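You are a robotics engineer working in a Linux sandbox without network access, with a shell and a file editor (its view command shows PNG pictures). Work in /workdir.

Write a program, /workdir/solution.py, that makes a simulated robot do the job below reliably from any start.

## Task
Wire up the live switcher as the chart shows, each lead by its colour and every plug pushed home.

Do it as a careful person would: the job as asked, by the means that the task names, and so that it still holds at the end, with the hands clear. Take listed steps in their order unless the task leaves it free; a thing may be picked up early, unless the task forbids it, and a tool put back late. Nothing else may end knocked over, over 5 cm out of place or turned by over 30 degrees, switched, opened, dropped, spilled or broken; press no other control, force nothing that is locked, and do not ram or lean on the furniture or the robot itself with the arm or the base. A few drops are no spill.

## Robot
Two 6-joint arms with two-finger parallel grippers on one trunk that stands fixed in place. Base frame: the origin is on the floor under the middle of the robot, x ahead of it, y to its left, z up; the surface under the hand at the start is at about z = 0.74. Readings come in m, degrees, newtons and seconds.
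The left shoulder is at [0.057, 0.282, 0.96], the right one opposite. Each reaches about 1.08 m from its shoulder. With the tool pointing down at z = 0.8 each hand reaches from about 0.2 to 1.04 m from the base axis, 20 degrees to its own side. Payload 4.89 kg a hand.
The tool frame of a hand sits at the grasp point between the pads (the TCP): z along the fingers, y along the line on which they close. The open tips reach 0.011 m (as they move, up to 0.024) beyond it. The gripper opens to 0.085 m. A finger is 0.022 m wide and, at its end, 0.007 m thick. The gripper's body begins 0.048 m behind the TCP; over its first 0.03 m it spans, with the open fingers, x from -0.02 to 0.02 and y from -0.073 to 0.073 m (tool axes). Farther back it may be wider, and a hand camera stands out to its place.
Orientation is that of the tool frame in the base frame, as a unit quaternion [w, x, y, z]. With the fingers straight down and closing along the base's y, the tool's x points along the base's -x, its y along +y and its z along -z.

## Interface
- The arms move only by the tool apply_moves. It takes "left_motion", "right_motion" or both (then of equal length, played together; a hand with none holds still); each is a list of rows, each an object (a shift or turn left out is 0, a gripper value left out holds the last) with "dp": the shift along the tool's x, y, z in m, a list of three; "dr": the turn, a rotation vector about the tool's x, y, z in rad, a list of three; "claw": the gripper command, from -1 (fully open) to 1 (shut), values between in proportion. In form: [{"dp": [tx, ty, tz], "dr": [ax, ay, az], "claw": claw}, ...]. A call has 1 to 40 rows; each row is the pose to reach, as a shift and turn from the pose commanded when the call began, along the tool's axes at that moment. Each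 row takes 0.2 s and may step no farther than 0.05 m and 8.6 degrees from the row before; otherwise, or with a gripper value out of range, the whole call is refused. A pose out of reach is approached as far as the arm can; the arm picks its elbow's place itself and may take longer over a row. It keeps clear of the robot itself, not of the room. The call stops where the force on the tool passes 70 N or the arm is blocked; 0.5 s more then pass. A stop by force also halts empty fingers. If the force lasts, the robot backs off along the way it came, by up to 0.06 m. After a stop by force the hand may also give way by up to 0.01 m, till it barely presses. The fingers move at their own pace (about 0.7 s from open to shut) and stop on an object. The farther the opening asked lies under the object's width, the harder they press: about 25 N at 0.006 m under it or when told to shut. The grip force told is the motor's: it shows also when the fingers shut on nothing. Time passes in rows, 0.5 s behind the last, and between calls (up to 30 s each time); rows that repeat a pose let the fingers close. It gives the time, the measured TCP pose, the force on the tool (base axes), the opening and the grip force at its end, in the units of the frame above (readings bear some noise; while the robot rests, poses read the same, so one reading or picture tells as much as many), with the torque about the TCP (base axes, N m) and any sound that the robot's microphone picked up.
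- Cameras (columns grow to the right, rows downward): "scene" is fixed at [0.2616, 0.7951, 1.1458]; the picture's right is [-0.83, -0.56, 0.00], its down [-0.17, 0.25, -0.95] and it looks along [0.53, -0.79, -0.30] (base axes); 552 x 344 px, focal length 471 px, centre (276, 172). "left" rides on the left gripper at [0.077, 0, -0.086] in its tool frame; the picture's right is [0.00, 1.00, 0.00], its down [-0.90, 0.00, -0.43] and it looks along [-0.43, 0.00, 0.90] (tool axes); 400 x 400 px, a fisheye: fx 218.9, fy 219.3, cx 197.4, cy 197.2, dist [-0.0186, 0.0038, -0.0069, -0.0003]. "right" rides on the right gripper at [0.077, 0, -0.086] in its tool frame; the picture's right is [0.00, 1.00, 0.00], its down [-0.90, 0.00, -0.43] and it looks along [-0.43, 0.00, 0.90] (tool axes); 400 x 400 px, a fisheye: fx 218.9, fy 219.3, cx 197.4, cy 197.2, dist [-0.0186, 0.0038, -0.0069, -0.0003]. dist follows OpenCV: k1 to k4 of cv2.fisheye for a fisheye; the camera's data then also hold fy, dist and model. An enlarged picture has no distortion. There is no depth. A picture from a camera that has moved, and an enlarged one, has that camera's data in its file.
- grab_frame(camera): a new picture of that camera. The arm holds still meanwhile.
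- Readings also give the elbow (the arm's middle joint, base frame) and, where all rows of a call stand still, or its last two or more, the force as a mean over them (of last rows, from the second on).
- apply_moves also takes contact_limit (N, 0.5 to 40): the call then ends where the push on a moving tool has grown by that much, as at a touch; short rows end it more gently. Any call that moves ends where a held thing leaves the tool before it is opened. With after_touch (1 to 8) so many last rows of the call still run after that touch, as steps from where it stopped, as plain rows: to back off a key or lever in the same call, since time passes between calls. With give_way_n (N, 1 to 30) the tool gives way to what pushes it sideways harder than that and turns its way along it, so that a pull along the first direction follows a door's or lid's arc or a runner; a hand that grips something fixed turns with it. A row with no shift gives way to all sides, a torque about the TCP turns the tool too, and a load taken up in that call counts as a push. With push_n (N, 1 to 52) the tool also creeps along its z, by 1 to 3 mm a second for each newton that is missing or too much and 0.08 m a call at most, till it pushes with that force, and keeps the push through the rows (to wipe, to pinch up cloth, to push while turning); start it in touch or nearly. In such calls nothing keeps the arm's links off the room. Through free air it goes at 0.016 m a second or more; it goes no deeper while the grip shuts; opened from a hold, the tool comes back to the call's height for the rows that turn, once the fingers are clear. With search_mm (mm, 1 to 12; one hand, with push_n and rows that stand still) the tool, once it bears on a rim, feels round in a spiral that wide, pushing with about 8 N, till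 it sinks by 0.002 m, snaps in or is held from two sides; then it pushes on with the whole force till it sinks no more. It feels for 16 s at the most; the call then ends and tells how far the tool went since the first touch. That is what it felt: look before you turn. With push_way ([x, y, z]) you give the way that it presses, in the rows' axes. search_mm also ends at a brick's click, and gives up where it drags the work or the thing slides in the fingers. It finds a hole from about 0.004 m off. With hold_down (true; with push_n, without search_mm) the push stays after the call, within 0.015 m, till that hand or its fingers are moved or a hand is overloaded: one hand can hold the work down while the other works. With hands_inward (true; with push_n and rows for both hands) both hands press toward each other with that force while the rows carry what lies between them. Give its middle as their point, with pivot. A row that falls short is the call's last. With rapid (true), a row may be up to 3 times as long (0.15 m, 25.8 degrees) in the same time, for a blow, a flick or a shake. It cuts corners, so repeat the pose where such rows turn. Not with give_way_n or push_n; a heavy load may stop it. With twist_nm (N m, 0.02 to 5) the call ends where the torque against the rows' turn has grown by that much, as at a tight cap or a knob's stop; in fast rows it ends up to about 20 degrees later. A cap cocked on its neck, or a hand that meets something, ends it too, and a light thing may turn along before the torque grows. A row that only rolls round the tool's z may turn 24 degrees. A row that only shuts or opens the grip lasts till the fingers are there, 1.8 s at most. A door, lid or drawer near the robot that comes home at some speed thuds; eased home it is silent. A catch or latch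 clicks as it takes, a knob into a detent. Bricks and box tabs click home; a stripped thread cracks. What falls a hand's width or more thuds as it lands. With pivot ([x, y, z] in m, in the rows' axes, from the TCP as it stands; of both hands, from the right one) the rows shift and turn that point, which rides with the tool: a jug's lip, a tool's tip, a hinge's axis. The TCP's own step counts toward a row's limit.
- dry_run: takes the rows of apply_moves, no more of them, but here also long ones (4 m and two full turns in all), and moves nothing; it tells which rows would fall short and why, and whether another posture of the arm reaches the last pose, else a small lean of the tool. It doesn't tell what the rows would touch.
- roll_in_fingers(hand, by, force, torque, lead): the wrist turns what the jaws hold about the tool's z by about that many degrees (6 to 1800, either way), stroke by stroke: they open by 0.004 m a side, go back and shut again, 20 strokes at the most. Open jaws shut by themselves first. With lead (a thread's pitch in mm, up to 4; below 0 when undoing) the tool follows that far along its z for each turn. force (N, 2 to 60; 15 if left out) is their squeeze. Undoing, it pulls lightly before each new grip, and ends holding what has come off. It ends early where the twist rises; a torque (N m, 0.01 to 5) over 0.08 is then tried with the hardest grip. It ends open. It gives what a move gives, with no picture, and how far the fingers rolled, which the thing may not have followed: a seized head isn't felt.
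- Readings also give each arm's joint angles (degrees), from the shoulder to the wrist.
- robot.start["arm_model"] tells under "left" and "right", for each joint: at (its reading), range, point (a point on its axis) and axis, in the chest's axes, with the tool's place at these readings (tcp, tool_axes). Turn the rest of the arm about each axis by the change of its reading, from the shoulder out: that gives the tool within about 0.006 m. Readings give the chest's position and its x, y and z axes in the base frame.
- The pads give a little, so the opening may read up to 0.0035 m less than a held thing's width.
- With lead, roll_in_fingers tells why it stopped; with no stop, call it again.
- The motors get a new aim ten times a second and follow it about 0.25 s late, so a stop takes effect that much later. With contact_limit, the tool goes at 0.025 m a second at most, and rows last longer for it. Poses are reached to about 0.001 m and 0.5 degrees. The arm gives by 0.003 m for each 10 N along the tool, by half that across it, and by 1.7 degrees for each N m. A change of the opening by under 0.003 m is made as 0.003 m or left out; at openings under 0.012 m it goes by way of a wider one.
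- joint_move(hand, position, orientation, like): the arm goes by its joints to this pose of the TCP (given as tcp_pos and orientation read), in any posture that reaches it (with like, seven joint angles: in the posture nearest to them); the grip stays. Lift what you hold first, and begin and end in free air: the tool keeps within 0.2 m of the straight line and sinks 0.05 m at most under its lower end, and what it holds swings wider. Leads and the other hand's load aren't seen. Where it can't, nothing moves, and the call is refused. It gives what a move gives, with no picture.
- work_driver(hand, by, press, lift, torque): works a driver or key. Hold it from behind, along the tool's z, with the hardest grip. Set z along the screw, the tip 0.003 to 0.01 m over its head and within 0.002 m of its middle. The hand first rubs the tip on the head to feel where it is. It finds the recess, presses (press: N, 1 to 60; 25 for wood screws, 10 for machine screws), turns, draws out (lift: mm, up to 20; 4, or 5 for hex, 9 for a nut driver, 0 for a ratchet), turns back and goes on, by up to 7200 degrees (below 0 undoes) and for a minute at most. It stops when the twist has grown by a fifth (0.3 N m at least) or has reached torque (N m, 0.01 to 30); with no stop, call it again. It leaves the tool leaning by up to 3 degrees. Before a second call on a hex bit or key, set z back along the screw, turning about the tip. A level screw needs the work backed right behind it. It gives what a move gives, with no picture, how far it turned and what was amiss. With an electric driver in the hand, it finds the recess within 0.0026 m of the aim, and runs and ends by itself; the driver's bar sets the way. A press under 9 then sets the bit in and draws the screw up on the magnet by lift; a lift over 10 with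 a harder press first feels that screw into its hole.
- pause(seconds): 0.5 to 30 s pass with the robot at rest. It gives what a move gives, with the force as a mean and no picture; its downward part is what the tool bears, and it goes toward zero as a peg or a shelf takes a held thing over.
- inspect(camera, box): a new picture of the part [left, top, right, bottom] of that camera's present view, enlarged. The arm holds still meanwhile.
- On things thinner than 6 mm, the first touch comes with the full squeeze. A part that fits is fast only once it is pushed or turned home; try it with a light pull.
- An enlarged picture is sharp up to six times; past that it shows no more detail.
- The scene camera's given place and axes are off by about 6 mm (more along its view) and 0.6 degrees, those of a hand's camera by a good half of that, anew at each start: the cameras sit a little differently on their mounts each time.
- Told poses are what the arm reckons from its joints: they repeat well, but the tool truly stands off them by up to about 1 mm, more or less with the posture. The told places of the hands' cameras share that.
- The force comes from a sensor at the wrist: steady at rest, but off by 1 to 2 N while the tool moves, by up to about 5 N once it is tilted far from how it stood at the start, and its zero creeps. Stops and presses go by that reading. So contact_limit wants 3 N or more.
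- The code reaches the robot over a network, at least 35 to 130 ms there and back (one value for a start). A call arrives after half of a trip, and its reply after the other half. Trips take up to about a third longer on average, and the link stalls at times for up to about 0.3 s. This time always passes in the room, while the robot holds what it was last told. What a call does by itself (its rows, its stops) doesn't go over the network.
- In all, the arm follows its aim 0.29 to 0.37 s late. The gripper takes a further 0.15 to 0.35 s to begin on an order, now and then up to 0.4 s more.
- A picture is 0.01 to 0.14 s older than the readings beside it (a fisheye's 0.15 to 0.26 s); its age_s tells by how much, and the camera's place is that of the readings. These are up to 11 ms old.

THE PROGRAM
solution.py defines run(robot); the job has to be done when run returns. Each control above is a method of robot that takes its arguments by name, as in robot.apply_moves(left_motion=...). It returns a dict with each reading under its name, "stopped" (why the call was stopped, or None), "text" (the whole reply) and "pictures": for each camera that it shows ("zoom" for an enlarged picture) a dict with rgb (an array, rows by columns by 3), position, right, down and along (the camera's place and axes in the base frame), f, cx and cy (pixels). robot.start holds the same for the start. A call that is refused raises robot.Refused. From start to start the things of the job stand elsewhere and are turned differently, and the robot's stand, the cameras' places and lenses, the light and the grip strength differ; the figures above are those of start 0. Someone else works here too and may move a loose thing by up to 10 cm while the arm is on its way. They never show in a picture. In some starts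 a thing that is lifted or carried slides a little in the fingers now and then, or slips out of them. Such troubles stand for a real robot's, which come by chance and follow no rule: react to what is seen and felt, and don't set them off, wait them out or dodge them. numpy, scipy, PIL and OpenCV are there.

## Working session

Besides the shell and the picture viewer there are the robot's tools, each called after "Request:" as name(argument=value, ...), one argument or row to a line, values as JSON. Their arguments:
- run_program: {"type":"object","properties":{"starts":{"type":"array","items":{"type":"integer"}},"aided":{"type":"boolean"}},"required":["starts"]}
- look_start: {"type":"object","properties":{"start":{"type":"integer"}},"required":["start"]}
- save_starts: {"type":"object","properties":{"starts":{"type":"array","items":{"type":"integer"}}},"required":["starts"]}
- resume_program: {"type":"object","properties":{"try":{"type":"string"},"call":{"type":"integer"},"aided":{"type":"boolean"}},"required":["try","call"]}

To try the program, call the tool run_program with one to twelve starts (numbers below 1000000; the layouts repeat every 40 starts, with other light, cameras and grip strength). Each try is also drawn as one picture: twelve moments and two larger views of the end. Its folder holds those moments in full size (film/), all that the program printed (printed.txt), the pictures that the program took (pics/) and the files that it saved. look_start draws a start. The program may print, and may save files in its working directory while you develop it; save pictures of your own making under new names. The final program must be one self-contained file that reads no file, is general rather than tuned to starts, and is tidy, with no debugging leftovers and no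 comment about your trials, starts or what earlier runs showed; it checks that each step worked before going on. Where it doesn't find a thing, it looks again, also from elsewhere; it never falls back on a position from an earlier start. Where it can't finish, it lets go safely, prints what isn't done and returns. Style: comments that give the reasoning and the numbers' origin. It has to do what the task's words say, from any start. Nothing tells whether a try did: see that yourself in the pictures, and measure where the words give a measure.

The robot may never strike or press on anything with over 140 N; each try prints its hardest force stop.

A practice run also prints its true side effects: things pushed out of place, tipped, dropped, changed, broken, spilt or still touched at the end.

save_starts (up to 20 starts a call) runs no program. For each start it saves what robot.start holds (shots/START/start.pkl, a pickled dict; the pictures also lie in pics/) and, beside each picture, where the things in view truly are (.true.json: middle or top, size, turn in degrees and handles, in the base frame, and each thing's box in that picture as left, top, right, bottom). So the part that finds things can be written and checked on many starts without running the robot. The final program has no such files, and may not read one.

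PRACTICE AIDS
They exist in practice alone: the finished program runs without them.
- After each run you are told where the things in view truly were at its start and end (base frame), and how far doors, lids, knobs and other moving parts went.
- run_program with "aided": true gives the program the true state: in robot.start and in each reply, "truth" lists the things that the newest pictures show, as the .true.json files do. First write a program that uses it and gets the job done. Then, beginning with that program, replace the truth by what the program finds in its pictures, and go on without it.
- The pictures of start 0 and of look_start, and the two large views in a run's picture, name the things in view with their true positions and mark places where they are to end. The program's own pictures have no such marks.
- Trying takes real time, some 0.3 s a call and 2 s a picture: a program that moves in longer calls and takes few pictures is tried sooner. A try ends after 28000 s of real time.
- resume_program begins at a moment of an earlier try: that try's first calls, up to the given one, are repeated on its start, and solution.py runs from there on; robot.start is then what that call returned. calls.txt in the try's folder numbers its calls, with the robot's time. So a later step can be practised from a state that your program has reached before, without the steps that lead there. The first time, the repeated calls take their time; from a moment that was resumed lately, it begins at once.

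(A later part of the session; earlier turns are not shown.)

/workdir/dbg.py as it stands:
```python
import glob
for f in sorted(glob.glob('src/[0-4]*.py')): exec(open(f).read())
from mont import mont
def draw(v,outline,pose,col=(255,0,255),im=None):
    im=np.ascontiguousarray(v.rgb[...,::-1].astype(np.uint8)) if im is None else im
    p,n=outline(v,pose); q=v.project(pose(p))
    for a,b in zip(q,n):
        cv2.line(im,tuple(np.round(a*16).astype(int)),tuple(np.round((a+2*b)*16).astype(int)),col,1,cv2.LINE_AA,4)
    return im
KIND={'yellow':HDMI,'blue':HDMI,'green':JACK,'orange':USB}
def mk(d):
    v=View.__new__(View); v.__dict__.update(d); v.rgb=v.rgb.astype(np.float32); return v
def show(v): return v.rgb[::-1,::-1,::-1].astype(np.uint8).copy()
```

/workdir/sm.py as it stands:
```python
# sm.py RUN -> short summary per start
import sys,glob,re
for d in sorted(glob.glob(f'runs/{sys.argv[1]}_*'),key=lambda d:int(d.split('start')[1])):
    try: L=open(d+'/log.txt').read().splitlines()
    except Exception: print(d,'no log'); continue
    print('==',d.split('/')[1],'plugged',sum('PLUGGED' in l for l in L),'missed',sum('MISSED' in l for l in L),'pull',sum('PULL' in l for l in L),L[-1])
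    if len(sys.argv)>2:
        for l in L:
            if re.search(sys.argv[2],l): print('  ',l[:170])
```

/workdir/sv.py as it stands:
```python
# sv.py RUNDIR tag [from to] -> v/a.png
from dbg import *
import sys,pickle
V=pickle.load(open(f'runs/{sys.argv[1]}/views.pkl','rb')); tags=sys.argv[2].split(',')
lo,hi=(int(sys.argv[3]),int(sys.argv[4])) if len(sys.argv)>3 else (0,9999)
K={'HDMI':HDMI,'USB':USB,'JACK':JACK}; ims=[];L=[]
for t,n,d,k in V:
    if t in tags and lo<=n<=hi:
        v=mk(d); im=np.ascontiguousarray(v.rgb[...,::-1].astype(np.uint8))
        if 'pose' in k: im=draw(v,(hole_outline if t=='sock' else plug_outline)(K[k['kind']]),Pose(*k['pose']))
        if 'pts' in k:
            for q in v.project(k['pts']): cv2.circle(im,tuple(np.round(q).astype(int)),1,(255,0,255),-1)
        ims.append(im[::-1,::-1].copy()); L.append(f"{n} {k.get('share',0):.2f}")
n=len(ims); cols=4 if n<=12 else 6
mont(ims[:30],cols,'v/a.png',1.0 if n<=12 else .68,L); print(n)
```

View /workdir/runs/019_start13/film.png

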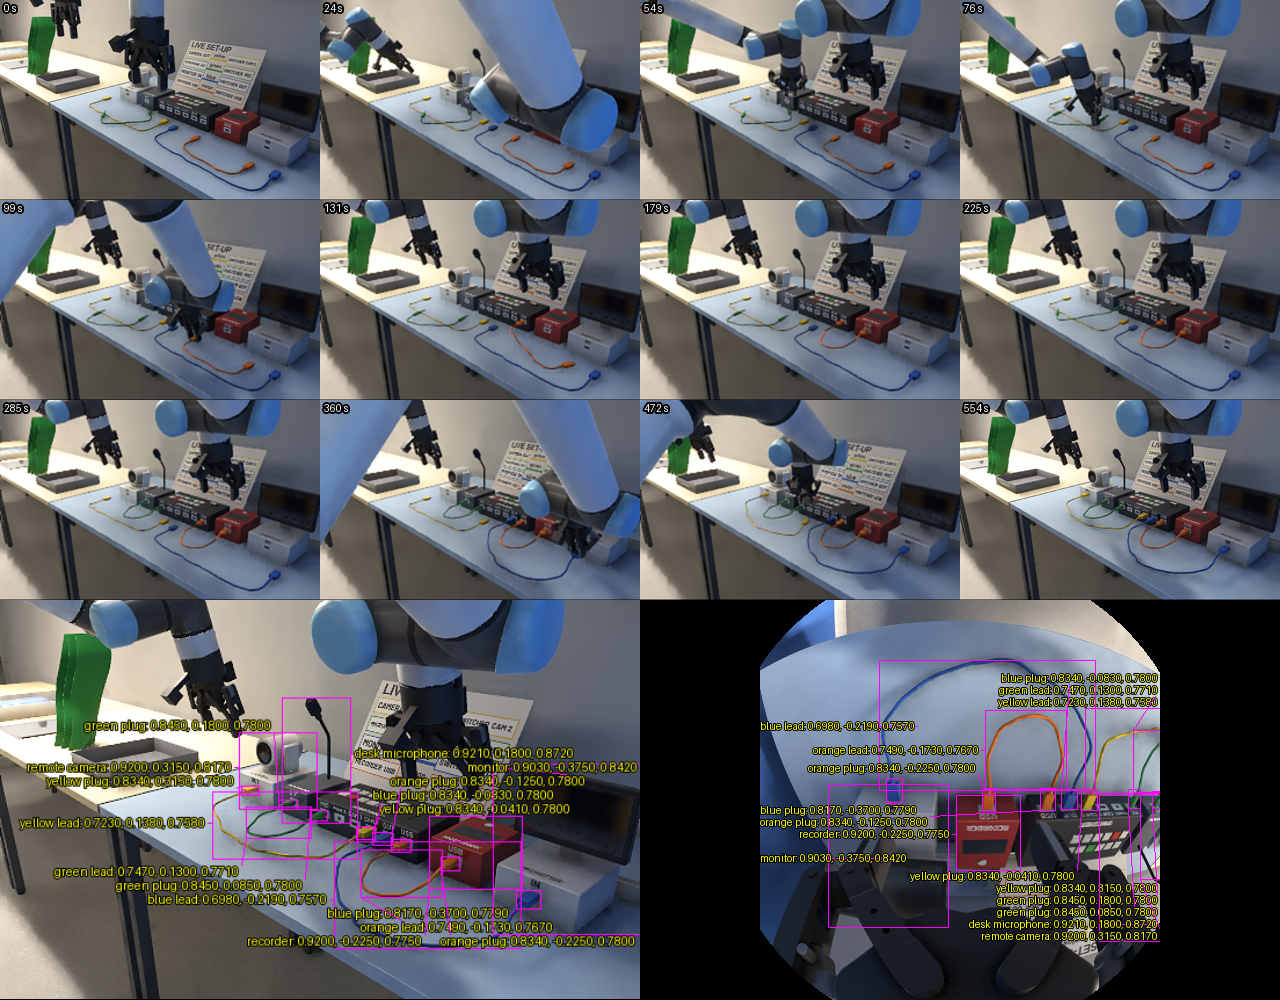

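Request:
run_program(
  starts=[1,2,4,5,6,7,9,10,11,12,14,16],
  aided=true,
)

```text
start 1: the program ran to its end; ended at 599 s after 376 calls; force stops 0; side effects: none; picture: runs/020_start1/film.png
truly, at the start (base frame, m): yellow lead middle [0.646, 0.283, 0.743]; yellow plug middle [0.733, 0.483, 0.746], turned -87.0 degrees; yellow plug middle [0.756, 0.094, 0.746], turned -87.0 degrees; green lead middle [0.678, 0.297, 0.743]; green plug middle [0.773, 0.386, 0.747], turned -101.0 degrees; green plug middle [0.734, 0.18, 0.747], turned -101.0 degrees; blue lead middle [0.671, -0.179, 0.743]; blue plug middle [0.791, 0.004, 0.746], turned -97.0 degrees; blue plug middle [0.745, -0.384, 0.746], turned -97.0 degrees; orange lead middle [0.723, -0.18, 0.743]; orange plug middle [0.773, -0.067, 0.745], turned -82.0 degrees; orange plug middle [0.804, -0.275, 0.745], turned -82.0 degrees; remote camera middle [0.92, 0.411, 0.817], turned -90.0 degrees; desk microphone middle [0.902, 0.286, 0.872], turned -92.0 degrees; monitor middle [0.919, -0.27, 0.842], turned -90.0 degrees
truly, at the end (base frame, m): yellow lead middle [0.723, 0.234, 0.758]; yellow plug middle [0.834, 0.411, 0.78], turned -90.0 degrees; yellow plug middle [0.835, 0.058, 0.78], turned -90.0 degrees; green lead middle [0.745, 0.24, 0.766]; green plug middle [0.838, 0.287, 0.78], turned -92.0 degrees; green plug middle [0.845, 0.184, 0.78], turned -89.0 degrees; blue lead middle [0.707, -0.125, 0.758]; blue plug middle [0.834, 0.017, 0.78], turned -90.0 degrees; blue plug middle [0.834, -0.27, 0.78], turned -90.0 degrees; orange lead middle [0.749, -0.075, 0.767]; orange plug middle [0.834, -0.025, 0.78], turned -91.0 degrees; orange plug middle [0.834, -0.125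, 0.78], turned -90.0 degrees; desk microphone middle [0.913, 0.285, 0.872], turned -92.0 degrees; remote camera middle [0.92, 0.411, 0.817], turned -90.0 degrees; recorder middle [0.92, -0.125, 0.775], turned -90.0 degrees; monitor middle [0.92, -0.27, 0.842], turned -90.0 degrees
once more, as the fingers met something 0.011 m above the desk
once more, as the fingers met something 0.012 m above the desk
once more, as the fingers met something 0.011 m above the desk
done: every plug is home

start 2: the program ran to its end; ended at 568 s after 353 calls; force stops 0; side effects: none; picture: runs/020_start2/film.png
truly, at the start (base frame, m): yellow lead middle [0.67, 0.136, 0.743]; yellow plug middle [0.804, 0.308, 0.746], turned -101.0 degrees; yellow plug middle [0.729, -0.074, 0.746], turned -101.0 degrees; green lead middle [0.743, 0.149, 0.743]; green plug middle [0.835, 0.241, 0.747], turned -99.0 degrees; green plug middle [0.803, 0.033, 0.747], turned -99.0 degrees; blue lead middle [0.669, -0.328, 0.743]; blue plug middle [0.778, -0.14, 0.746], turned -94.0 degrees; blue plug middle [0.755, -0.529, 0.746], turned -93.0 degrees; orange lead middle [0.703, -0.336, 0.743]; orange plug middle [0.772, -0.233, 0.745], turned -92.0 degrees; orange plug middle [0.766, -0.443, 0.745], turned -92.0 degrees; recorder middle [0.953, -0.317, 0.775], turned -91.0 degrees
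truly, at the end (base frame, m): yellow lead middle [0.773, 0.037, 0.757]; yellow plug middle [0.884, 0.214, 0.78], turned -90.0 degrees; yellow plug middle [0.884, -0.142, 0.78], turned -90.0 degrees; green lead middle [0.784, 0.014, 0.772]; green plug middle [0.868, 0.068, 0.78], turned -87.0 degrees; green plug middle [0.895, -0.016, 0.78], turned -89.0 degrees; blue lead middle [0.757, -0.325, 0.758]; blue plug middle [0.884, -0.183, 0.78], turned -90.0 degrees; blue plug middle [0.884, -0.47, 0.78], turned -90.0 degrees; orange lead middle [0.798, -0.268, 0.768]; orange plug middle [0.884, -0.225, 0.78], turned -91.0 degrees; orange plug middle [0.884, -0.318, 0.78], turned -89.0 degrees; desk microphone middle [0.944, 0.072, 0.872], turned -87.0 degrees; remote camera middle [0.97, 0.214, 0.817], turned -90.0 degrees; recorder middle [0.97, -0.318, 0.775], turned -90.0 degrees; monitor middle [0.97, -0.47, 0.842], turned -90.0 degrees
done: every plug is home

start 4: the program ran to its end; ended at 475 s after 270 calls; force stops 0; side effects: none; picture: runs/020_start4/film.png
truly, at the start (base frame, m): yellow lead middle [0.684, 0.317, 0.743]; yellow plug middle [0.814, 0.493, 0.746], turned -99.0 degrees; yellow plug middle [0.755, 0.108, 0.746], turned -100.0 degrees; green lead middle [0.683, 0.282, 0.743]; green plug middle [0.772, 0.378, 0.747], turned -97.0 degrees; green plug middle [0.746, 0.169, 0.747], turned -96.0 degrees; blue lead middle [0.632, -0.149, 0.743]; blue plug middle [0.75, 0.034, 0.746], turned -96.0 degrees; blue plug middle [0.708, -0.354, 0.746], turned -96.0 degrees; orange lead middle [0.713, -0.111, 0.743]; orange plug middle [0.803, -0.026, 0.745], turned -104.0 degrees; orange plug middle [0.751, -0.229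, 0.745], turned -104.0 degrees; desk microphone middle [0.913, 0.234, 0.872], turned -91.0 degrees; remote camera middle [0.92, 0.365, 0.817], turned -90.0 degrees
truly, at the end (base frame, m): yellow lead middle [0.724, 0.187, 0.757]; yellow plug middle [0.835, 0.365, 0.78], turned -90.0 degrees; yellow plug middle [0.835, 0.008, 0.78], turned -90.0 degrees; green lead middle [0.748, 0.185, 0.769]; green plug middle [0.844, 0.236, 0.78], turned -92.0 degrees; green plug middle [0.845, 0.134, 0.78], turned -90.0 degrees; blue lead middle [0.707, -0.174, 0.757]; blue plug middle [0.834, -0.033, 0.779], turned -90.0 degrees; blue plug middle [0.834, -0.32, 0.78], turned -90.0 degrees; orange lead middle [0.749, -0.123, 0.767]; orange plug middle [0.834, -0.075, 0.78], turned -91.0 degrees; orange plug middle [0.834, -0.175, 0.78], turned -89.0 degrees; desk microphone middle [0.92, 0.234, 0.872], turned -91.0 degrees; remote camera middle [0.921, 0.365, 0.817], turned -90.0 degrees; recorder middle [0.92, -0.175, 0.775], turned -90.0 degrees; monitor middle [0.92, -0.32, 0.842], turned -90.0 degrees
done: every plug is home

start 5: the program ran to its end; ended at 489 s after 277 calls; force stops 0; side effects: none; picture: runs/020_start5/film.png
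truly, at the start (base frame, m): yellow lead middle [0.681, 0.229, 0.743]; yellow plug middle [0.809, 0.4, 0.746], turned -101.0 degrees; yellow plug middle [0.761, 0.024, 0.746], turned -101.0 degrees; green lead middle [0.703, 0.26, 0.743]; green plug middle [0.799, 0.35, 0.747], turned -99.0 degrees; green plug middle [0.758, 0.143, 0.747], turned -100.0 degrees; blue lead middle [0.663, -0.241, 0.743]; blue plug middle [0.79, -0.062, 0.746], turned -100.0 degrees; blue plug middle [0.723, -0.447, 0.746], turned -98.0 degrees; orange lead middle [0.685, -0.242, 0.745]; orange plug middle [0.71, -0.121, 0.746], turned -71.0 degrees; orange plug middle [0.783, -0.322, 0.745], turned -74.0 degrees; monitor middle [0.919, -0.37, 0.842], turned -90.0 degrees; desk microphone middle [0.888, 0.173, 0.872], turned -88.0 degrees; remote camera middle [0.919, 0.307, 0.817], turned -88.0 degrees; recorder middle [0.913, -0.222, 0.775], turned -89.0 degrees
truly, at the end (base frame, m): yellow lead middle [0.719, 0.132, 0.757]; yellow plug middle [0.833, 0.305, 0.78], turned -90.0 degrees; yellow plug middle [0.834, -0.041, 0.78], turned -90.0 degrees; green lead middle [0.747, 0.127, 0.768]; green plug middle [0.845, 0.173, 0.78], turned -90.0 degrees; green plug middle [0.845, 0.085, 0.78], turned -90.0 degrees; blue lead middle [0.707, -0.224, 0.758]; blue plug middle [0.834, -0.083, 0.78], turned -91.0 degrees; blue plug middle [0.834, -0.371, 0.78], turned -90.0 degrees; orange lead middle [0.744, -0.222, 0.758]; orange plug middle [0.834, -0.125, 0.78], turned -90.0 degrees; orange plug middle [0.784, -0.328, 0.745], turned -92.0 degrees; remote camera middle [0.919, 0.307, 0.817], turned -88.0 degrees; recorder middle [0.913, -0.222, 0.775], turned -89.0 degrees;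 desk microphone middle [0.92, 0.173, 0.872], turned -90.0 degrees; monitor middle [0.92, -0.37, 0.842], turned -90.0 degrees
not done: the orange plug at SWITCHER USB

start 6: the program ran to its end; ended at 492 s after 285 calls; force stops 0; side effects: none; picture: runs/020_start6/film.png
truly, at the start (base frame, m): yellow lead middle [0.623, 0.283, 0.743]; yellow plug middle [0.674, 0.496, 0.746], turned -77.0 degrees; yellow plug middle [0.764, 0.116, 0.746], turned -77.0 degrees; green lead middle [0.657, 0.307, 0.743]; green plug middle [0.722, 0.419, 0.747], turned -84.0 degrees; green plug middle [0.743, 0.21, 0.747], turned -84.0 degrees; blue lead middle [0.65, -0.185, 0.743]; blue plug middle [0.69, 0.029, 0.746], turned -74.0 degrees; blue plug middle [0.798, -0.346, 0.746], turned -74.0 degrees; orange lead middle [0.715, -0.039, 0.743]; orange plug middle [0.774, 0.074, 0.745], turned -89.0 degrees; orange plug middle [0.777, -0.136, 0.745], turned -89.0 degrees; remote camera middle [0.92, 0.415, 0.817], turned -90.0 degrees; desk microphone middle [0.92, 0.28, 0.872], turned -90.0 degrees; switcher middle [0.92, 0.08, 0.78], turned -90.0 degrees
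truly, at the end (base frame, m): yellow lead middle [0.724, 0.236, 0.758]; yellow plug middle [0.835, 0.414, 0.78], turned -90.0 degrees; yellow plug middle [0.834, 0.058, 0.78], turned -90.0 degrees; green lead middle [0.747, 0.23, 0.77]; green plug middle [0.845, 0.279, 0.78], turned -90.0 degrees; green plug middle [0.845, 0.184, 0.78], turned -90.0 degrees; blue lead middle [0.707, -0.128, 0.758]; blue plug middle [0.834, 0.016, 0.78], turned -90.0 degrees; blue plug middle [0.834, -0.27, 0.78], turned -90.0 degrees; orange lead middle [0.753, -0.093, 0.767]; orange plug middle [0.834, -0.026, 0.78], turned -91.0 degrees; orange plug middle [0.834, -0.125, 0.78], turned -89.0 degrees; desk microphone middle [0.92, 0.279, 0.872], turned -90.0 degrees; remote camera middle [0.921, 0.415, 0.817], turned -90.0 degrees; recorder middle [0.92, -0.125, 0.775], turned -90.0 degrees; monitor middle [0.92, -0.27, 0.842], turned -90.0 degrees
done: every plug is home

start 7: the program ran to its end; ended at 490 s after 269 calls; force stops 0; side effects: none; picture: runs/020_start7/film.png
truly, at the start (base frame, m): yellow lead middle [0.615, 0.136, 0.743]; yellow plug middle [0.72, 0.328, 0.746], turned -92.0 degrees; yellow plug middle [0.707, -0.062, 0.746], turned -92.0 degrees; green lead middle [0.673, 0.113, 0.743]; green plug middle [0.709, 0.238, 0.747], turned -70.0 degrees; green plug middle [0.781, 0.041, 0.747], turned -70.0 degrees; blue lead middle [0.681, -0.276, 0.744]; blue plug middle [0.789, -0.086, 0.746], turned -92.0 degrees; blue plug middle [0.769, -0.475, 0.746], turned -93.0 degrees; orange lead middle [0.677, -0.325, 0.744]; orange plug middle [0.692, -0.201, 0.746], turned -64.0 degrees; orange plug middle [0.782, -0.395, 0.745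], turned -68.0 degrees; monitor middle [0.92, -0.42, 0.842], turned -90.0 degrees; recorder middle [0.92, -0.275, 0.775], turned -90.0 degrees
truly, at the end (base frame, m): yellow lead middle [0.723, 0.087, 0.757]; yellow plug middle [0.834, 0.265, 0.78], turned -90.0 degrees; yellow plug middle [0.834, -0.091, 0.78], turned -90.0 degrees; green lead middle [0.746, 0.082, 0.771]; green plug middle [0.843, 0.135, 0.78], turned -89.0 degrees; green plug middle [0.845, 0.035, 0.78], turned -90.0 degrees; blue lead middle [0.726, -0.28, 0.758]; blue plug middle [0.834, -0.133, 0.78], turned -90.0 degrees; blue plug middle [0.834, -0.42, 0.78], turned -90.0 degrees; orange lead middle [0.75, -0.233, 0.764]; orange plug middle [0.834, -0.175, 0.78], turned -90.0 degrees; orange plug middle [0.834, -0.275, 0.78], turned -90.0 degrees; desk microphone middle [0.918, 0.137, 0.872], turned -89.0 degrees; remote camera middle [0.92, 0.265, 0.817], turned -90.0 degrees; recorder middle [0.92, -0.275, 0.775], turned -90.0 degrees; monitor middle [0.92, -0.42, 0.842], turned -90.0 degrees
done: every plug is home

start 9: the program ran to its end; ended at 490 s after 282 calls; force stops 0; side effects: none; picture: runs/020_start9/film.png
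truly, at the start (base frame, m): yellow lead middle [0.674, 0.206, 0.743]; yellow plug middle [0.768, 0.403, 0.746], turned -89.0 degrees; yellow plug middle [0.777, 0.013, 0.746], turned -89.0 degrees; green lead middle [0.68, 0.195, 0.743]; green plug middle [0.753, 0.303, 0.747], turned -88.0 degrees; green plug middle [0.76, 0.093, 0.747], turned -88.0 degrees; blue lead middle [0.683, -0.217, 0.743]; blue plug middle [0.794, -0.03, 0.746], turned -94.0 degrees; blue plug middle [0.767, -0.419, 0.746], turned -94.0 degrees; orange lead middle [0.697, -0.242, 0.743]; orange plug middle [0.774, -0.144, 0.745], turned -96.0 degrees; orange plug middle [0.752, -0.353, 0.745], turned -96.0 degrees; remote camera middle [0.92, 0.315, 0.817], turned -90.0 degrees; desk microphone middle [0.92, 0.18, 0.872], turned -90.0 degrees; monitor middle [0.919, -0.37, 0.842], turned -90.0 degrees; recorder middle [0.919, -0.225, 0.775], turned -90.0 degrees
truly, at the end (base frame, m): yellow lead middle [0.724, 0.136, 0.758]; yellow plug middle [0.835, 0.314, 0.78], turned -90.0 degrees; yellow plug middle [0.834, -0.041, 0.78], turned -90.0 degrees; green lead middle [0.747, 0.131, 0.772]; green plug middle [0.845, 0.179, 0.78], turned -90.0 degrees; green plug middle [0.845, 0.084, 0.78], turned -89.0 degrees; blue lead middle [0.707, -0.225, 0.758]; blue plug middle [0.834, -0.083, 0.78], turned -90.0 degrees; blue plug middle [0.833, -0.37, 0.78], turned -90.0 degrees; orange lead middle [0.749, -0.173, 0.767]; orange plug middle [0.834, -0.125, 0.78], turned -91.0 degrees; orange plug middle [0.834, -0.225, 0.78], turned -90.0 degrees; desk microphone middle [0.92, 0.18, 0.872], turned -90.0 degrees; remote camera middle [0.921, 0.315, 0.817], turned -90.0 degrees; recorder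 middle [0.92, -0.225, 0.775], turned -90.0 degrees; monitor middle [0.919, -0.37, 0.842], turned -90.0 degrees
done: every plug is home

start 10: the program ran to its end; ended at 950 s after 551 calls; force stops 0; side effects: none; picture: runs/020_start10/film.png
truly, at the start (base frame, m): yellow lead middle [0.684, 0.255, 0.744]; yellow plug middle [0.835, 0.426, 0.746], turned -100.0 degrees; yellow plug middle [0.764, 0.042, 0.746], turned -100.0 degrees; green lead middle [0.658, 0.192, 0.743]; green plug middle [0.716, 0.309, 0.747], turned -80.0 degrees; green plug middle [0.751, 0.102, 0.747], turned -80.0 degrees; blue lead middle [0.659, -0.275, 0.744]; blue plug middle [0.768, -0.083, 0.747], turned -92.0 degrees; blue plug middle [0.748, -0.472, 0.746], turned -92.0 degrees; orange lead middle [0.704, -0.113, 0.743]; orange plug middle [0.801, -0.036, 0.745], turned -109.0 degrees; orange plug middle [0.732, -0.234, 0.745], turned -109.0 degrees; recorder middle [0.885, -0.218, 0.775], turned -91.0 degrees; monitor middle [0.919, -0.37, 0.842], turned -90.0 degrees; remote camera middle [0.92, 0.315, 0.817], turned -90.0 degrees
truly, at the end (base frame, m): yellow lead middle [0.71, 0.137, 0.756]; yellow plug middle [0.835, 0.314, 0.78], turned -90.0 degrees; yellow plug middle [0.834, -0.041, 0.78], turned -90.0 degrees; green lead middle [0.747, 0.136, 0.771]; green plug middle [0.843, 0.185, 0.78], turned -94.0 degrees; green plug middle [0.845, 0.084, 0.78], turned -89.0 degrees; blue lead middle [0.712, -0.218, 0.758]; blue plug middle [0.834, -0.083, 0.78], turned -91.0 degrees; blue plug middle [0.833, -0.37, 0.78], turned -90.0 degrees; orange lead middle [0.748, -0.165, 0.767]; orange plug middle [0.834, -0.125, 0.78], turned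 -90.0 degrees; orange plug middle [0.834, -0.22, 0.78], turned -86.0 degrees; desk microphone middle [0.918, 0.18, 0.872], turned -94.0 degrees; remote camera middle [0.921, 0.314, 0.817], turned -90.0 degrees; recorder middle [0.92, -0.219, 0.775], turned -90.0 degrees; monitor middle [0.919, -0.37, 0.842], turned -90.0 degrees
once more, as the blue plug isn't where it was
done: every plug is home

start 11: the program ran to its end; ended at 490 s after 290 calls; force stops 0; side effects: none; picture: runs/020_start11/film.png
truly, at the start (base frame, m): yellow lead middle [0.691, 0.074, 0.743]; yellow plug middle [0.774, 0.276, 0.746], turned -86.0 degrees; yellow plug middle [0.804, -0.113, 0.746], turned -86.0 degrees; green lead middle [0.719, 0.114, 0.743]; green plug middle [0.785, 0.226, 0.747], turned -84.0 degrees; green plug middle [0.806, 0.017, 0.747], turned -84.0 degrees; blue lead middle [0.687, -0.37, 0.743]; blue plug middle [0.773, -0.17, 0.746], turned -87.0 degrees; blue plug middle [0.797, -0.559, 0.746], turned -87.0 degrees; orange lead middle [0.734, -0.296, 0.743]; orange plug middle [0.836, -0.226, 0.745], turned -114.0 degrees; orange plug middle [0.752, -0.419, 0.745], turned -114.0 degrees; remote camera middle [0.97, 0.215, 0.817], turned -90.0 degrees
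truly, at the end (base frame, m): yellow lead middle [0.773, 0.037, 0.758]; yellow plug middle [0.884, 0.215, 0.78], turned -90.0 degrees; yellow plug middle [0.884, -0.141, 0.78], turned -90.0 degrees; green lead middle [0.797, 0.031, 0.771]; green plug middle [0.895, 0.079, 0.78], turned -90.0 degrees; green plug middle [0.895, -0.015, 0.78], turned -90.0 degrees; blue lead middle [0.757, -0.324, 0.758]; blue plug middle [0.884, -0.183, 0.78], turned -90.0 degrees; blue plug middle [0.883, -0.47, 0.78], turned -90.0 degrees; orange lead middle [0.798, -0.273, 0.769]; orange plug middle [0.884, -0.225, 0.78], turned -91.0 degrees; orange plug middle [0.884, -0.326, 0.78], turned -90.0 degrees; desk microphone middle [0.97, 0.079, 0.872], turned -90.0 degrees; remote camera middle [0.97, 0.215, 0.817], turned -90.0 degrees; recorder middle [0.97, -0.325, 0.775], turned -90.0 degrees; monitor middle [0.969, -0.47, 0.842], turned -90.0 degrees
done: every plug is home

start 12: the program ran to its end; ended at 528 s after 306 calls; force stops 0; side effects: none; picture: runs/020_start12/film.png
truly, at the start (base frame, m): yellow lead middle [0.631, 0.125, 0.743]; yellow plug middle [0.7, 0.333, 0.746], turned -82.0 degrees; yellow plug middle [0.756, -0.053, 0.746], turned -82.0 degrees; green lead middle [0.692, 0.094, 0.743]; green plug middle [0.752, 0.209, 0.747], turned -81.0 degrees; green plug middle [0.784, 0.002, 0.747], turned -81.0 degrees; blue lead middle [0.691, -0.31, 0.743]; blue plug middle [0.8, -0.121, 0.746], turned -94.0 degrees; blue plug middle [0.776, -0.511, 0.746], turned -94.0 degrees; orange lead middle [0.709, -0.314, 0.743]; orange plug middle [0.762, -0.202, 0.745], turned -83.0 degrees; orange plug middle [0.787, -0.411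, 0.745], turned -83.0 degrees; recorder middle [0.894, -0.269, 0.775], turned -88.0 degrees
truly, at the end (base frame, m): yellow lead middle [0.723, 0.086, 0.757]; yellow plug middle [0.834, 0.264, 0.78], turned -90.0 degrees; yellow plug middle [0.834, -0.091, 0.78], turned -90.0 degrees; green lead middle [0.744, 0.074, 0.768]; green plug middle [0.838, 0.123, 0.78], turned -89.0 degrees; green plug middle [0.845, 0.034, 0.78], turned -89.0 degrees; blue lead middle [0.707, -0.275, 0.758]; blue plug middle [0.834, -0.133, 0.78], turned -90.0 degrees; blue plug middle [0.834, -0.42, 0.78], turned -90.0 degrees; orange lead middle [0.736, -0.217, 0.769]; orange plug middle [0.834, -0.174, 0.78], turned -92.0 degrees; orange plug middle [0.809, -0.272, 0.78], turned -88.0 degrees; recorder middle [0.895, -0.269, 0.775], turned -88.0 degrees; desk microphone middle [0.914, 0.124, 0.872], turned -89.0 degrees; remote camera middle [0.92, 0.265, 0.817], turned -90.0 degrees; monitor middle [0.92, -0.42, 0.842], turned -90.0 degrees
once more, as the orange plug sits so that the hand would meet a device
done: every plug is home

start 14: the program ran to its end; ended at 635 s after 361 calls; force stops 0; side effects: none; picture: runs/020_start14/film.png
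truly, at the start (base frame, m): yellow lead middle [0.718, 0.156, 0.743]; yellow plug middle [0.849, 0.33, 0.746], turned -100.0 degrees; yellow plug middle [0.78, -0.054, 0.746], turned -100.0 degrees; green lead middle [0.743, 0.099, 0.743]; green plug middle [0.798, 0.217, 0.747], turned -79.0 degrees; green plug middle [0.837, 0.01, 0.747], turned -79.0 degrees; blue lead middle [0.696, -0.308, 0.743]; blue plug middle [0.779, -0.106, 0.746], turned -86.0 degrees; blue plug middle [0.808, -0.495, 0.746], turned -86.0 degrees; orange lead middle [0.75, -0.287, 0.743]; orange plug middle [0.808, -0.178, 0.745], turned -86.0 degrees; orange plug middle [0.823, -0.388, 0.745], turned -86.0 degrees; monitor middle [0.956, -0.431, 0.842], turned -91.0 degrees; recorder middle [0.967, -0.273, 0.775], turned -89.0 degrees
truly, at the end (base frame, m): yellow lead middle [0.772, 0.087, 0.757]; yellow plug middle [0.884, 0.264, 0.78], turned -90.0 degrees; yellow plug middle [0.884, -0.091, 0.78], turned -90.0 degrees; green lead middle [0.78, 0.073, 0.764]; green plug middle [0.857, 0.122, 0.78], turned -86.0 degrees; green plug middle [0.895, 0.035, 0.78], turned -90.0 degrees; blue lead middle [0.759, -0.284, 0.756]; blue plug middle [0.884, -0.133, 0.78], turned -90.0 degrees; blue plug middle [0.884, -0.432, 0.779], turned -89.0 degrees; orange lead middle [0.798, -0.221, 0.768]; orange plug middle [0.884, -0.175, 0.78], turned -91.0 degrees; orange plug middle [0.884, -0.273, 0.78], turned -90.0 degrees; desk microphone middle [0.933, 0.127, 0.872], turned -86.0 degrees; remote camera middle [0.97, 0.265, 0.817], turned -90.0 degrees; recorder middle [0.97, -0.273, 0.775], turned -90.0 degrees; monitor middle [0.97, -0.432, 0.842], turned -90.0 degrees
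once more, as the green plug sits so that the hand would meet a device
once more, as the fingers met something 0.012 m above the desk
once more, as the green plug sits so that the hand would meet a device
done: every plug is home

start 16: the program ran to its end; ended at 682 s after 381 calls; force stops 0; side effects: none; picture: runs/020_start16/film.png
truly, at the start (base frame, m): yellow lead middle [0.694, 0.244, 0.744]; yellow plug middle [0.814, 0.427, 0.746], turned -97.0 degrees; yellow plug middle [0.766, 0.04, 0.746], turned -96.0 degrees; green lead middle [0.642, 0.218, 0.746]; green plug middle [0.71, 0.323, 0.748], turned -90.0 degrees; green plug middle [0.73, 0.127, 0.747], turned -81.0 degrees; blue lead middle [0.676, -0.221, 0.743]; blue plug middle [0.763, -0.022, 0.746], turned -87.0 degrees; blue plug middle [0.781, -0.412, 0.746], turned -88.0 degrees; orange lead middle [0.665, -0.236, 0.747]; orange plug middle [0.708, -0.132, 0.746], turned -86.0 degrees; orange plug middle [0.756, -0.298, 0.745], turned -58.0 degrees
truly, at the end (base frame, m): yellow lead middle [0.732, 0.138, 0.759]; yellow plug middle [0.833, 0.322, 0.78], turned -91.0 degrees; yellow plug middle [0.834, -0.041, 0.78], turned -90.0 degrees; green lead middle [0.749, 0.133, 0.761]; green plug middle [0.845, 0.179, 0.78], turned -90.0 degrees; green plug middle [0.845, 0.084, 0.78], turned -89.0 degrees; blue lead middle [0.707, -0.228, 0.758]; blue plug middle [0.834, -0.083, 0.78], turned -90.0 degrees; blue plug middle [0.834, -0.37, 0.78], turned -90.0 degrees; orange lead middle [0.742, -0.186, 0.773]; orange plug middle [0.834, -0.125, 0.78], turned -91.0 degrees; orange plug middle [0.812, -0.22, 0.78], turned -92.0 degrees; recorder middle [0.898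, -0.223, 0.775], turned -92.0 degrees; desk microphone middle [0.92, 0.179, 0.872], turned -90.0 degrees; remote camera middle [0.919, 0.321, 0.817], turned -91.0 degrees; monitor middle [0.92, -0.37, 0.842], turned -90.0 degrees
once more, as the fingers met something 0.008 m above the desk
once more, as the fingers met something 0.008 m above the desk
once more, as the fingers met something 0.010 m above the desk
once more, as the fingers met something 0.010 m above the desk
done: every plug is home
```

```bash
cd /workdir; python3 sm.py 020 'PULL|TROUBLE|MISSED'
```

```text
== 020_start1 plugged 8 missed 0 pull 1 [376 t=599] cpu 45
   [89 t=108] TROUBLE the fingers met something 0.011 m above the desk
   [137 t=184] TROUBLE the fingers met something 0.012 m above the desk
   [186 t=255] TROUBLE the fingers met something 0.011 m above the desk
   [199 t=265] PULL CLEAR
== 020_start2 plugged 8 missed 5 pull 0 [353 t=568] cpu 31
   [101 t=128]   MISSED SWITCHER USB (0.9036 -0.2250 0.7800) [ 8.9  0.1 -1.5] 1.4deg
   [171 t=247]   MISSED RECORDER USB (0.9033 -0.3177 0.7800) [25.2 -1.5 -0.5] 1.7deg
   [213 t=316]   MISSED SWITCHER OUT (0.9034 -0.1839 0.7800) [ 7.4  0.  -1.2] 1.5deg
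   [253 t=383]   MISSED MONITOR IN (0.9032 -0.4706 0.7800) [ 8.1  0.2 -1.2] 1.4deg
   [311 t=496]   MISSED SWITCHER CAM 2 (0.9040 -0.1407 0.7800) [ 7.4  0.6 -0.4] 1.3deg
== 020_start4 plugged 8 missed 0 pull 0 [270 t=475] cpu 28
== 020_start5 plugged 7 missed 0 pull 0 [277 t=489] cpu 28
== 020_start6 plugged 8 missed 0 pull 0 [285 t=492] cpu 26
== 020_start7 plugged 8 missed 0 pull 0 [269 t=490] cpu 27
== 020_start9 plugged 8 missed 0 pull 0 [282 t=490] cpu 27
== 020_start10 plugged 9 missed 1 pull 8 [551 t=950] cpu 50
   [74 t=91]   MISSED RECORDER USB (0.8553 -0.2185 0.7800) [40.  -1.7  0.3] 2.0deg
   [188 t=283] PULL CLEAR
   [213 t=324] PULL CLEAR
   [292 t=468] PULL CLEAR
   [314 t=509] PULL CLEAR
   [364 t=604] TROUBLE the blue plug isn't where it was
   [368 t=612] PULL CLEAR
   [440 t=744] PULL CLEAR
   [461 t=783] PULL CLEAR
   [482 t=823] PULL CLEAR
== 020_start11 plugged 8 missed 0 pull 0 [290 t=490] cpu 27
== 020_start12 plugged 8 missed 0 pull 0 [306 t=528] cpu 32
   [92 t=120] TROUBLE the orange plug sits so that the hand would meet a device
== 020_start14 plugged 8 missed 0 pull 1 [361 t=635] cpu 40
   [60 t=68] TROUBLE the green plug sits so that the hand would meet a device
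   [164 t=248] TROUBLE the fingers met something 0.012 m above the desk
   [175 t=258] PULL CLEAR
   [209 t=330] TROUBLE the green plug sits so that the hand would meet a device
== 020_start16 plugged 8 missed 0 pull 2 [381 t=682] cpu 45
   [83 t=105] TROUBLE the fingers met something 0.008 m above the desk
   [161 t=239] TROUBLE the fingers met something 0.008 m above the desk
   [173 t=253] PULL CLEAR
   [252 t=408] TROUBLE the fingers met something 0.010 m above the desk
   [267 t=437] TROUBLE the fingers met something 0.010 m above the desk
   [322 t=554] PULL CLEAR
```

```bash
cd /workdir && grep -E 'sockets|chart|box|CHOOSE|PLUGGED' runs/020_start5/log.txt | cut -c1-420 | head -8; python3 sv.py 020_start5 sock0
```

```text
[59 t=82] sockets MICROPHONE OUT 0.818 0.172 1; sw MIC 0.846 0.087 -1; sw CAM 1 0.844 0.006 -1; CAMERA OUT 0.851 0.308 0; sw CAM 2 0.842 -0.035 -1; sw PHONES 0.845 0.046 -1; sw OUT 0.842 -0.075 -1; RECORDER USB 0.849 -0.129 -0; MONITOR IN 0.849 -0.373 -0
[72 t=90] chart yellow CAMERA OUT SWITCHER CAM 2; orange RECORDER USB SWITCHER USB; green MICROPHONE OUT SWITCHER MIC; blue MONITOR IN SWITCHER OUT
[85 t=103] CHOOSE orange RECORDER USB (0.7066 -0.1107 0.7448) y21.2 p2.4 r4.5
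[99 t=142]   PLUGGED RECORDER USB (0.8516 -0.1264 0.7800) [10.2  0.5  0.5] 0.8deg
[112 t=153] CHOOSE green SWITCHER MIC (0.7472 0.1488 0.7460) y-10.9 p1.0 r0.0
[128 t=194]   PLUGGED SWITCHER MIC (0.8533 0.0854 0.7800) [36.6  0.6 -1.4] 1.5deg
[140 t=205] CHOOSE green MICROPHONE OUT (0.7681 0.3070 0.7461) y16.8 p-0.5 r0.0
[158 t=250]   PLUGGED MICROPHONE OUT (0.8525 0.1734 0.7800) [66.7  2.  -0.9] 1.7deg
12
```

View /workdir/v/a.png

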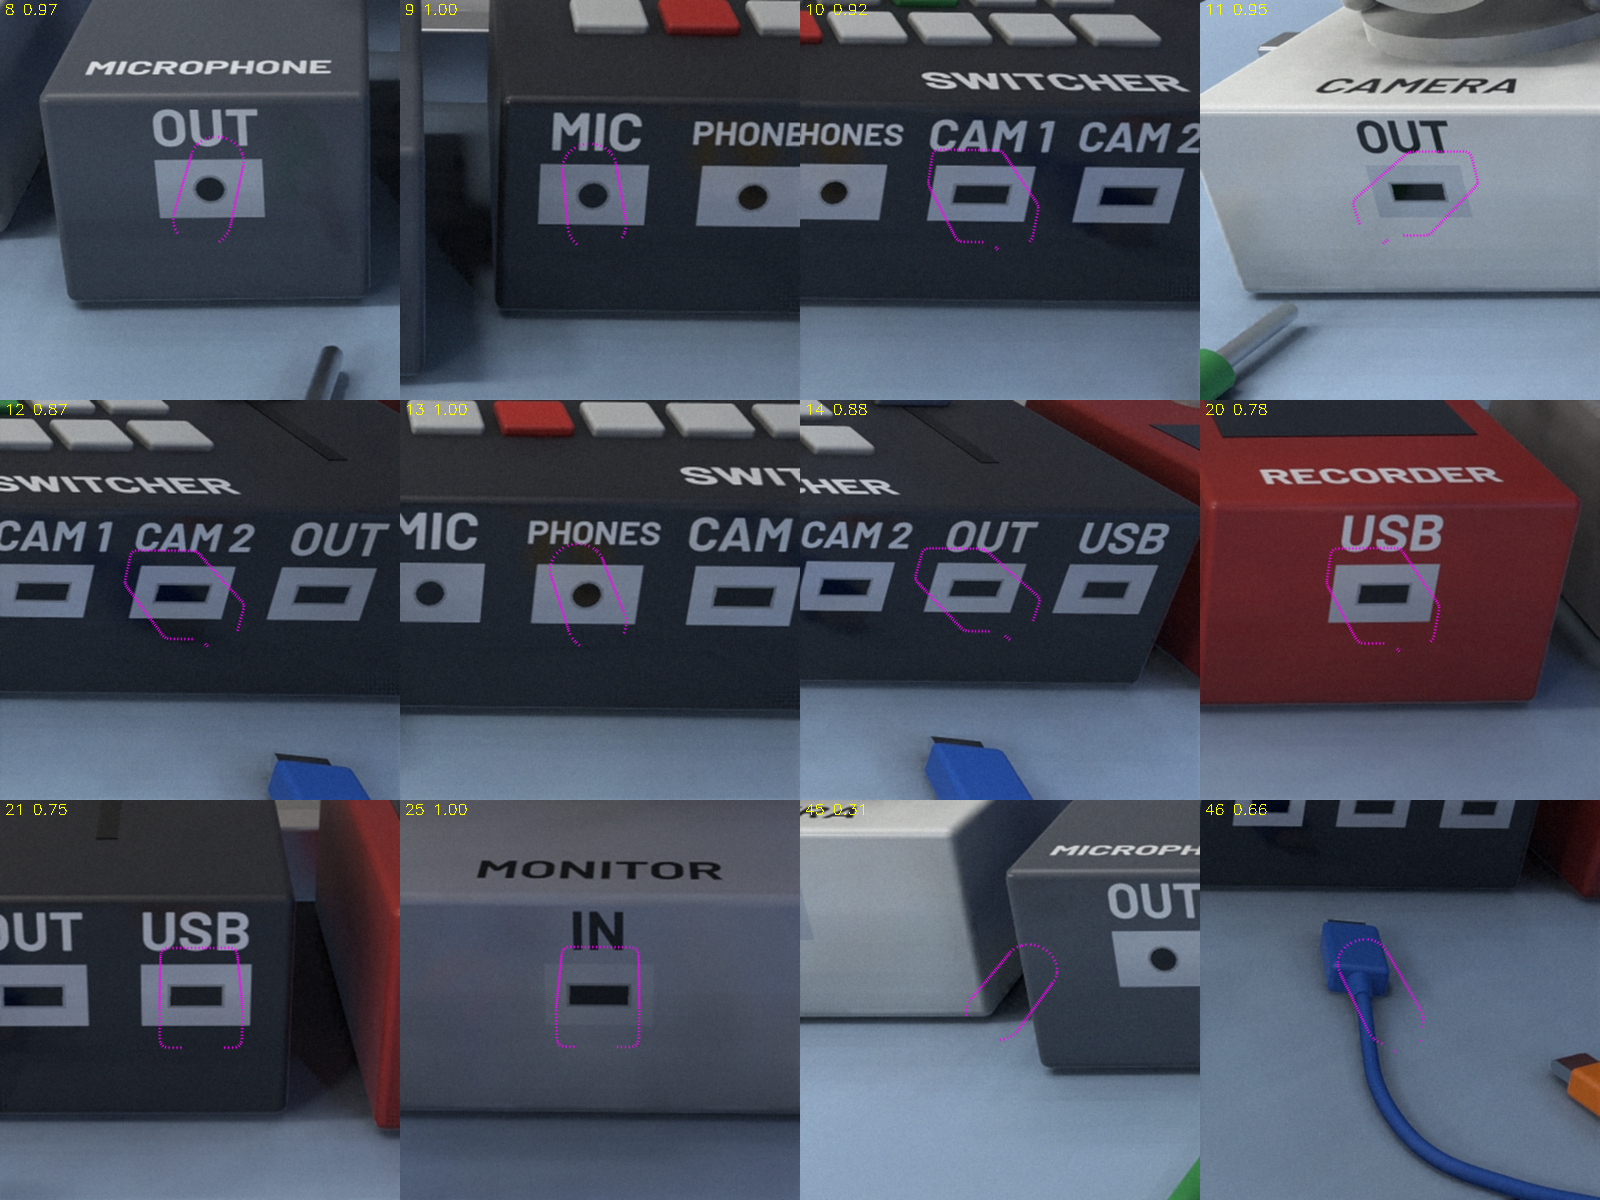

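```bash
cd /workdir && grep -E 'calib' runs/020_start2/log.txt; awk '/CHOOSE orange SWITCHER USB/,/PLUGGED SWITCHER USB/' runs/020_start2/log.txt | cut -c1-170;  grep -E 'touch|PLUGGED|MISSED' runs/020_start2/log.txt | cut -c1-120; for s in 1 4 5 6 7 9 10 11 12 14 16; do echo -n "$s: "; grep PLUGGED runs/020_start$s/log.txt | sed 's/.*) \[/[/; s/\].*/]/' | tr -d '\n'; echo; done
```

```text
[2 t=3] calib left [-3.2  0.7  9.2] [160. 179. 201.]
[5 t=6] calib right [-0.   3.2  3.6] [130. 135. 150.]
[82 t=88] CHOOSE orange SWITCHER USB (0.7733 -0.2371 0.7448) y-1.8 p-0.4 r1.5
[89 t=104]   pinched right 0.5 above, gap 0.0173 (0.7660 -0.2331 0.7658) y177.9 p15.1 r180.0
[92 t=112]   held 0.94 mid (0.8401 -0.2253 0.7803) y-0.8 p-0.3 r-0.2 chg [-0.   0.1 -0.6] 0deg TRUE [0.839, -0.226, 0.783] y0 tilt91
[92 t=112]   socket 0.93 (0.8954 -0.2251 0.7800) y-0.5 chg [ 0.2  1.1 -0. ]
[95 t=114]   held 0.98 mid (0.8481 -0.2246 0.7792) y-0.3 p-0.2 r0.3 chg [-0.1  0.1 -0.6] 0deg TRUE [0.847, -0.225, 0.782] y0 tilt91
[95 t=114]   socket 0.89 (0.8953 -0.2251 0.7800) y-0.5 chg [-0.1 -0.1 -0. ]
[98 t=120]   touch [ 2.7  0.2 -0.2] free
[99 t=123]   call {'push_n': 20} [0.8691, -0.2251, 0.8032] [-21.3, -1.1, 4.2] None []
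[100 t=126]   call {'push_n': 26} [0.8692, -0.225, 0.8033] [-27.5, -2.8, 5.4] None []
[101 t=128]   call {'push_n': 32} [0.8713, -0.2249, 0.8018] [-30.4, -0.9, 4.1] None []
[101 t=128]   MISSED SWITCHER USB (0.9036 -0.2250 0.7800) [ 8.9  0.1 -1.5] 1.4deg
[104 t=131]   held 0.88 mid (0.8571 -0.2247 0.7798) y-0.5 p-2.1 r-0.1 chg [-1.8  0.2 -0.2] 2deg TRUE [0.856, -0.225, 0.782] y0 tilt94
[104 t=131]   socket 0.93 (0.8968 -0.2255 0.7800) y-0.0 chg [-6.8 -0.5 -0. ]
[107 t=133]   held 0.86 mid (0.8483 -0.2251 0.7806) y0.1 p0.3 r-0.1 chg [-2.   0.2  0. ] 2deg TRUE [0.848, -0.225, 0.782] y0 tilt92
[107 t=133]   socket 0.91 (0.8968 -0.2255 0.7800) y-0.0 chg [ 0.  0. -0.]
[110 t=139]   touch [ 2.3 -0.7 -0.1] free
[111 t=142]   call {'push_n': 20} [0.8805, -0.2255, 0.7999] [-16.2, -0.6, 2.5] None ['heard: snap']
[111 t=142]   PLUGGED SWITCHER USB (0.9014 -0.2255 0.7800) [14.   0.2 -0.9] 1.1deg
[65 t=71]   touch [-0.1  0.2 -0.1]
[67 t=77]   PLUGGED SWITCHER MIC (0.9023 -0.0152 0.7800) [30.9  0.   0.4] 1.2deg
[98 t=120]   touch [ 2.7  0.2 -0.2] free
[101 t=128]   MISSED SWITCHER USB (0.9036 -0.2250 0.7800) [ 8.9  0.1 -1.5] 1.4deg
[110 t=139]   touch [ 2.3 -0.7 -0.1] free
[111 t=142]   PLUGGED SWITCHER USB (0.9014 -0.2255 0.7800) [14.   0.2 -0.9] 1.1deg
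[137 t=188]   touch [ 1.  -0.   0.6]
[139 t=193]   PLUGGED MICROPHONE OUT (0.8756 0.0685 0.7800) [37.8 -0.8  0. ] 0.7deg
[168 t=239]   touch [2.1 0.4 0.2] free
[171 t=247]   MISSED RECORDER USB (0.9033 -0.3177 0.7800) [25.2 -1.5 -0.5] 1.7deg
[180 t=259]   touch [2.3 0.2 0.6] free
[181 t=262]   PLUGGED RECORDER USB (0.9012 -0.3181 0.7800) [14.   0.3 -0.3] 1.3deg
[210 t=308]   touch [ 2.8 -0.4 -0.2] free
[213 t=316]   MISSED SWITCHER OUT (0.9034 -0.1839 0.7800) [ 7.4  0.  -1.2] 1.5deg
[222 t=328]   touch [ 2.3 -0.4 -0.3] free
[223 t=330]   PLUGGED SWITCHER OUT (0.9014 -0.1836 0.7800) [13.9  0.3 -0.9] 1.1deg
[250 t=375]   touch [ 1.8  0.3 -0.1] free
[253 t=383]   MISSED MONITOR IN (0.9032 -0.4706 0.7800) [ 8.1  0.2 -1.2] 1.4deg
[262 t=394]   touch [2.3 0.  0.4] free
[263 t=396]   PLUGGED MONITOR IN (0.9007 -0.4708 0.7800) [13.4  0.2 -0.4] 1.0deg
[284 t=439]   touch [-0.6  0.2  0.2]
[285 t=442]   PLUGGED CAMERA OUT (0.9013 0.2143 0.7800) [ 9.8 -0.3  0.4] 0.6deg
[308 t=488]   touch [1.7 0.1 0.6] free
[311 t=496]   MISSED SWITCHER CAM 2 (0.9040 -0.1407 0.7800) [ 7.4  0.6 -0.4] 1.3deg
[320 t=507]   touch [ 2.   0.5 -0.4] free
[321 t=509]   PLUGGED SWITCHER CAM 2 (0.9017 -0.1417 0.7800) [14.8  0.6 -1.1] 1.2deg
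1: [42.   0.1 -0.3][9.9 0.7 1.2][10.6 -0.2  0.1][10.4 -0.7  0.1][31.8  0.3  0.1][10.1  0.1  0.4][10.4 -0.4 -0.4][11.9  0.1 -0.4]
4: [12.  -0.4  0. ][34.8 -0.3 -0.1][11.8  0.3 -0.6][38.4 -0.3 -0.2][ 9.6 -1.   0. ][10.6  0.1 -0.2][12.1 -0.  -0.3][11.1 -0.8 -0.1]
5: [10.2  0.5  0.5][36.6  0.6 -1.4][66.7  2.  -0.9][8.3 0.9 0.9][7.9 0.4 1.2][13.9 -0.1 -1.3][8.4 0.6 0.4]
6: [12.   0.4  0.1][30.6  0.6  0.1][10.   0.1  0.3][31.  -0.2  0.4][11.7  0.  -0.1][ 9.3 -0.3  0.3][9.6 0.2 0. ][10.9  0.2  0.1]
7: [33.4  0.7  0.2][10.5  0.2  0.6][39.3 -0.8 -0.1][11.6 -0.2 -0.2][9.2 0.2 0.4][10.5  0.3  0.2][11.5 -0.2 -0.5][10.2  0.3  0.3]
9: [11.8 -0.2 -0.4][32.3  0.1 -0.1][32.6 -0.5  0.6][11.1  0.2  0.3][10.5  0.5 -0.2][9.9 0.  0.3][10.   0.7  0. ][11.6 -0.   0.2]
10: [ 8.6 -0.4  1.9][8.7 0.2 0.2][34.6  0.2 -0. ][40.7 -0.1 -0.5][13.3 -0.2 -0.4][12.5 -0.2 -0.3][ 8.3 -0.4  0.4][8.7 0.5 0.2][10.1  0.3  0.2]
11: [ 9.6 -0.   0.1][31.8  0.6  0.2][31.8 -0.8 -0.2][10.2  0.1  0.3][9.3 0.3 0.1][9.1 0.1 0. ][9.1 0.2 0.2][11.2 -0.5 -0.5]
12: [32.9 -0.1  0.1][11.8 -0.1  0.8][38.4 -0.1 -0.8][12.7 -0.1 -0.1][9.9 0.1 0.5][10.5  0.1  0.6][ 9.8 -0.   0.4][10.5 -0.1  0.2]
14: [10.8  0.1 -0. ][38.  -0.5 -0.6][13.3  0.5  0.1][26.8 -1.8 -0.9][10.2  0.3  0.1][34.5  0.1 -1.2][11.1 -0.7  0.1][10.3 -0.1  0.3]
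16: [15.8  1.1 -0. ][31.2  0.5 -0.5][29.9 -0.2 -0. ][12.   0.  -0.5][11.9  0.2 -0.3][8.8 0.  0.5][11.4  0.4 -0.6][11.1  0.1 -0.1]
```

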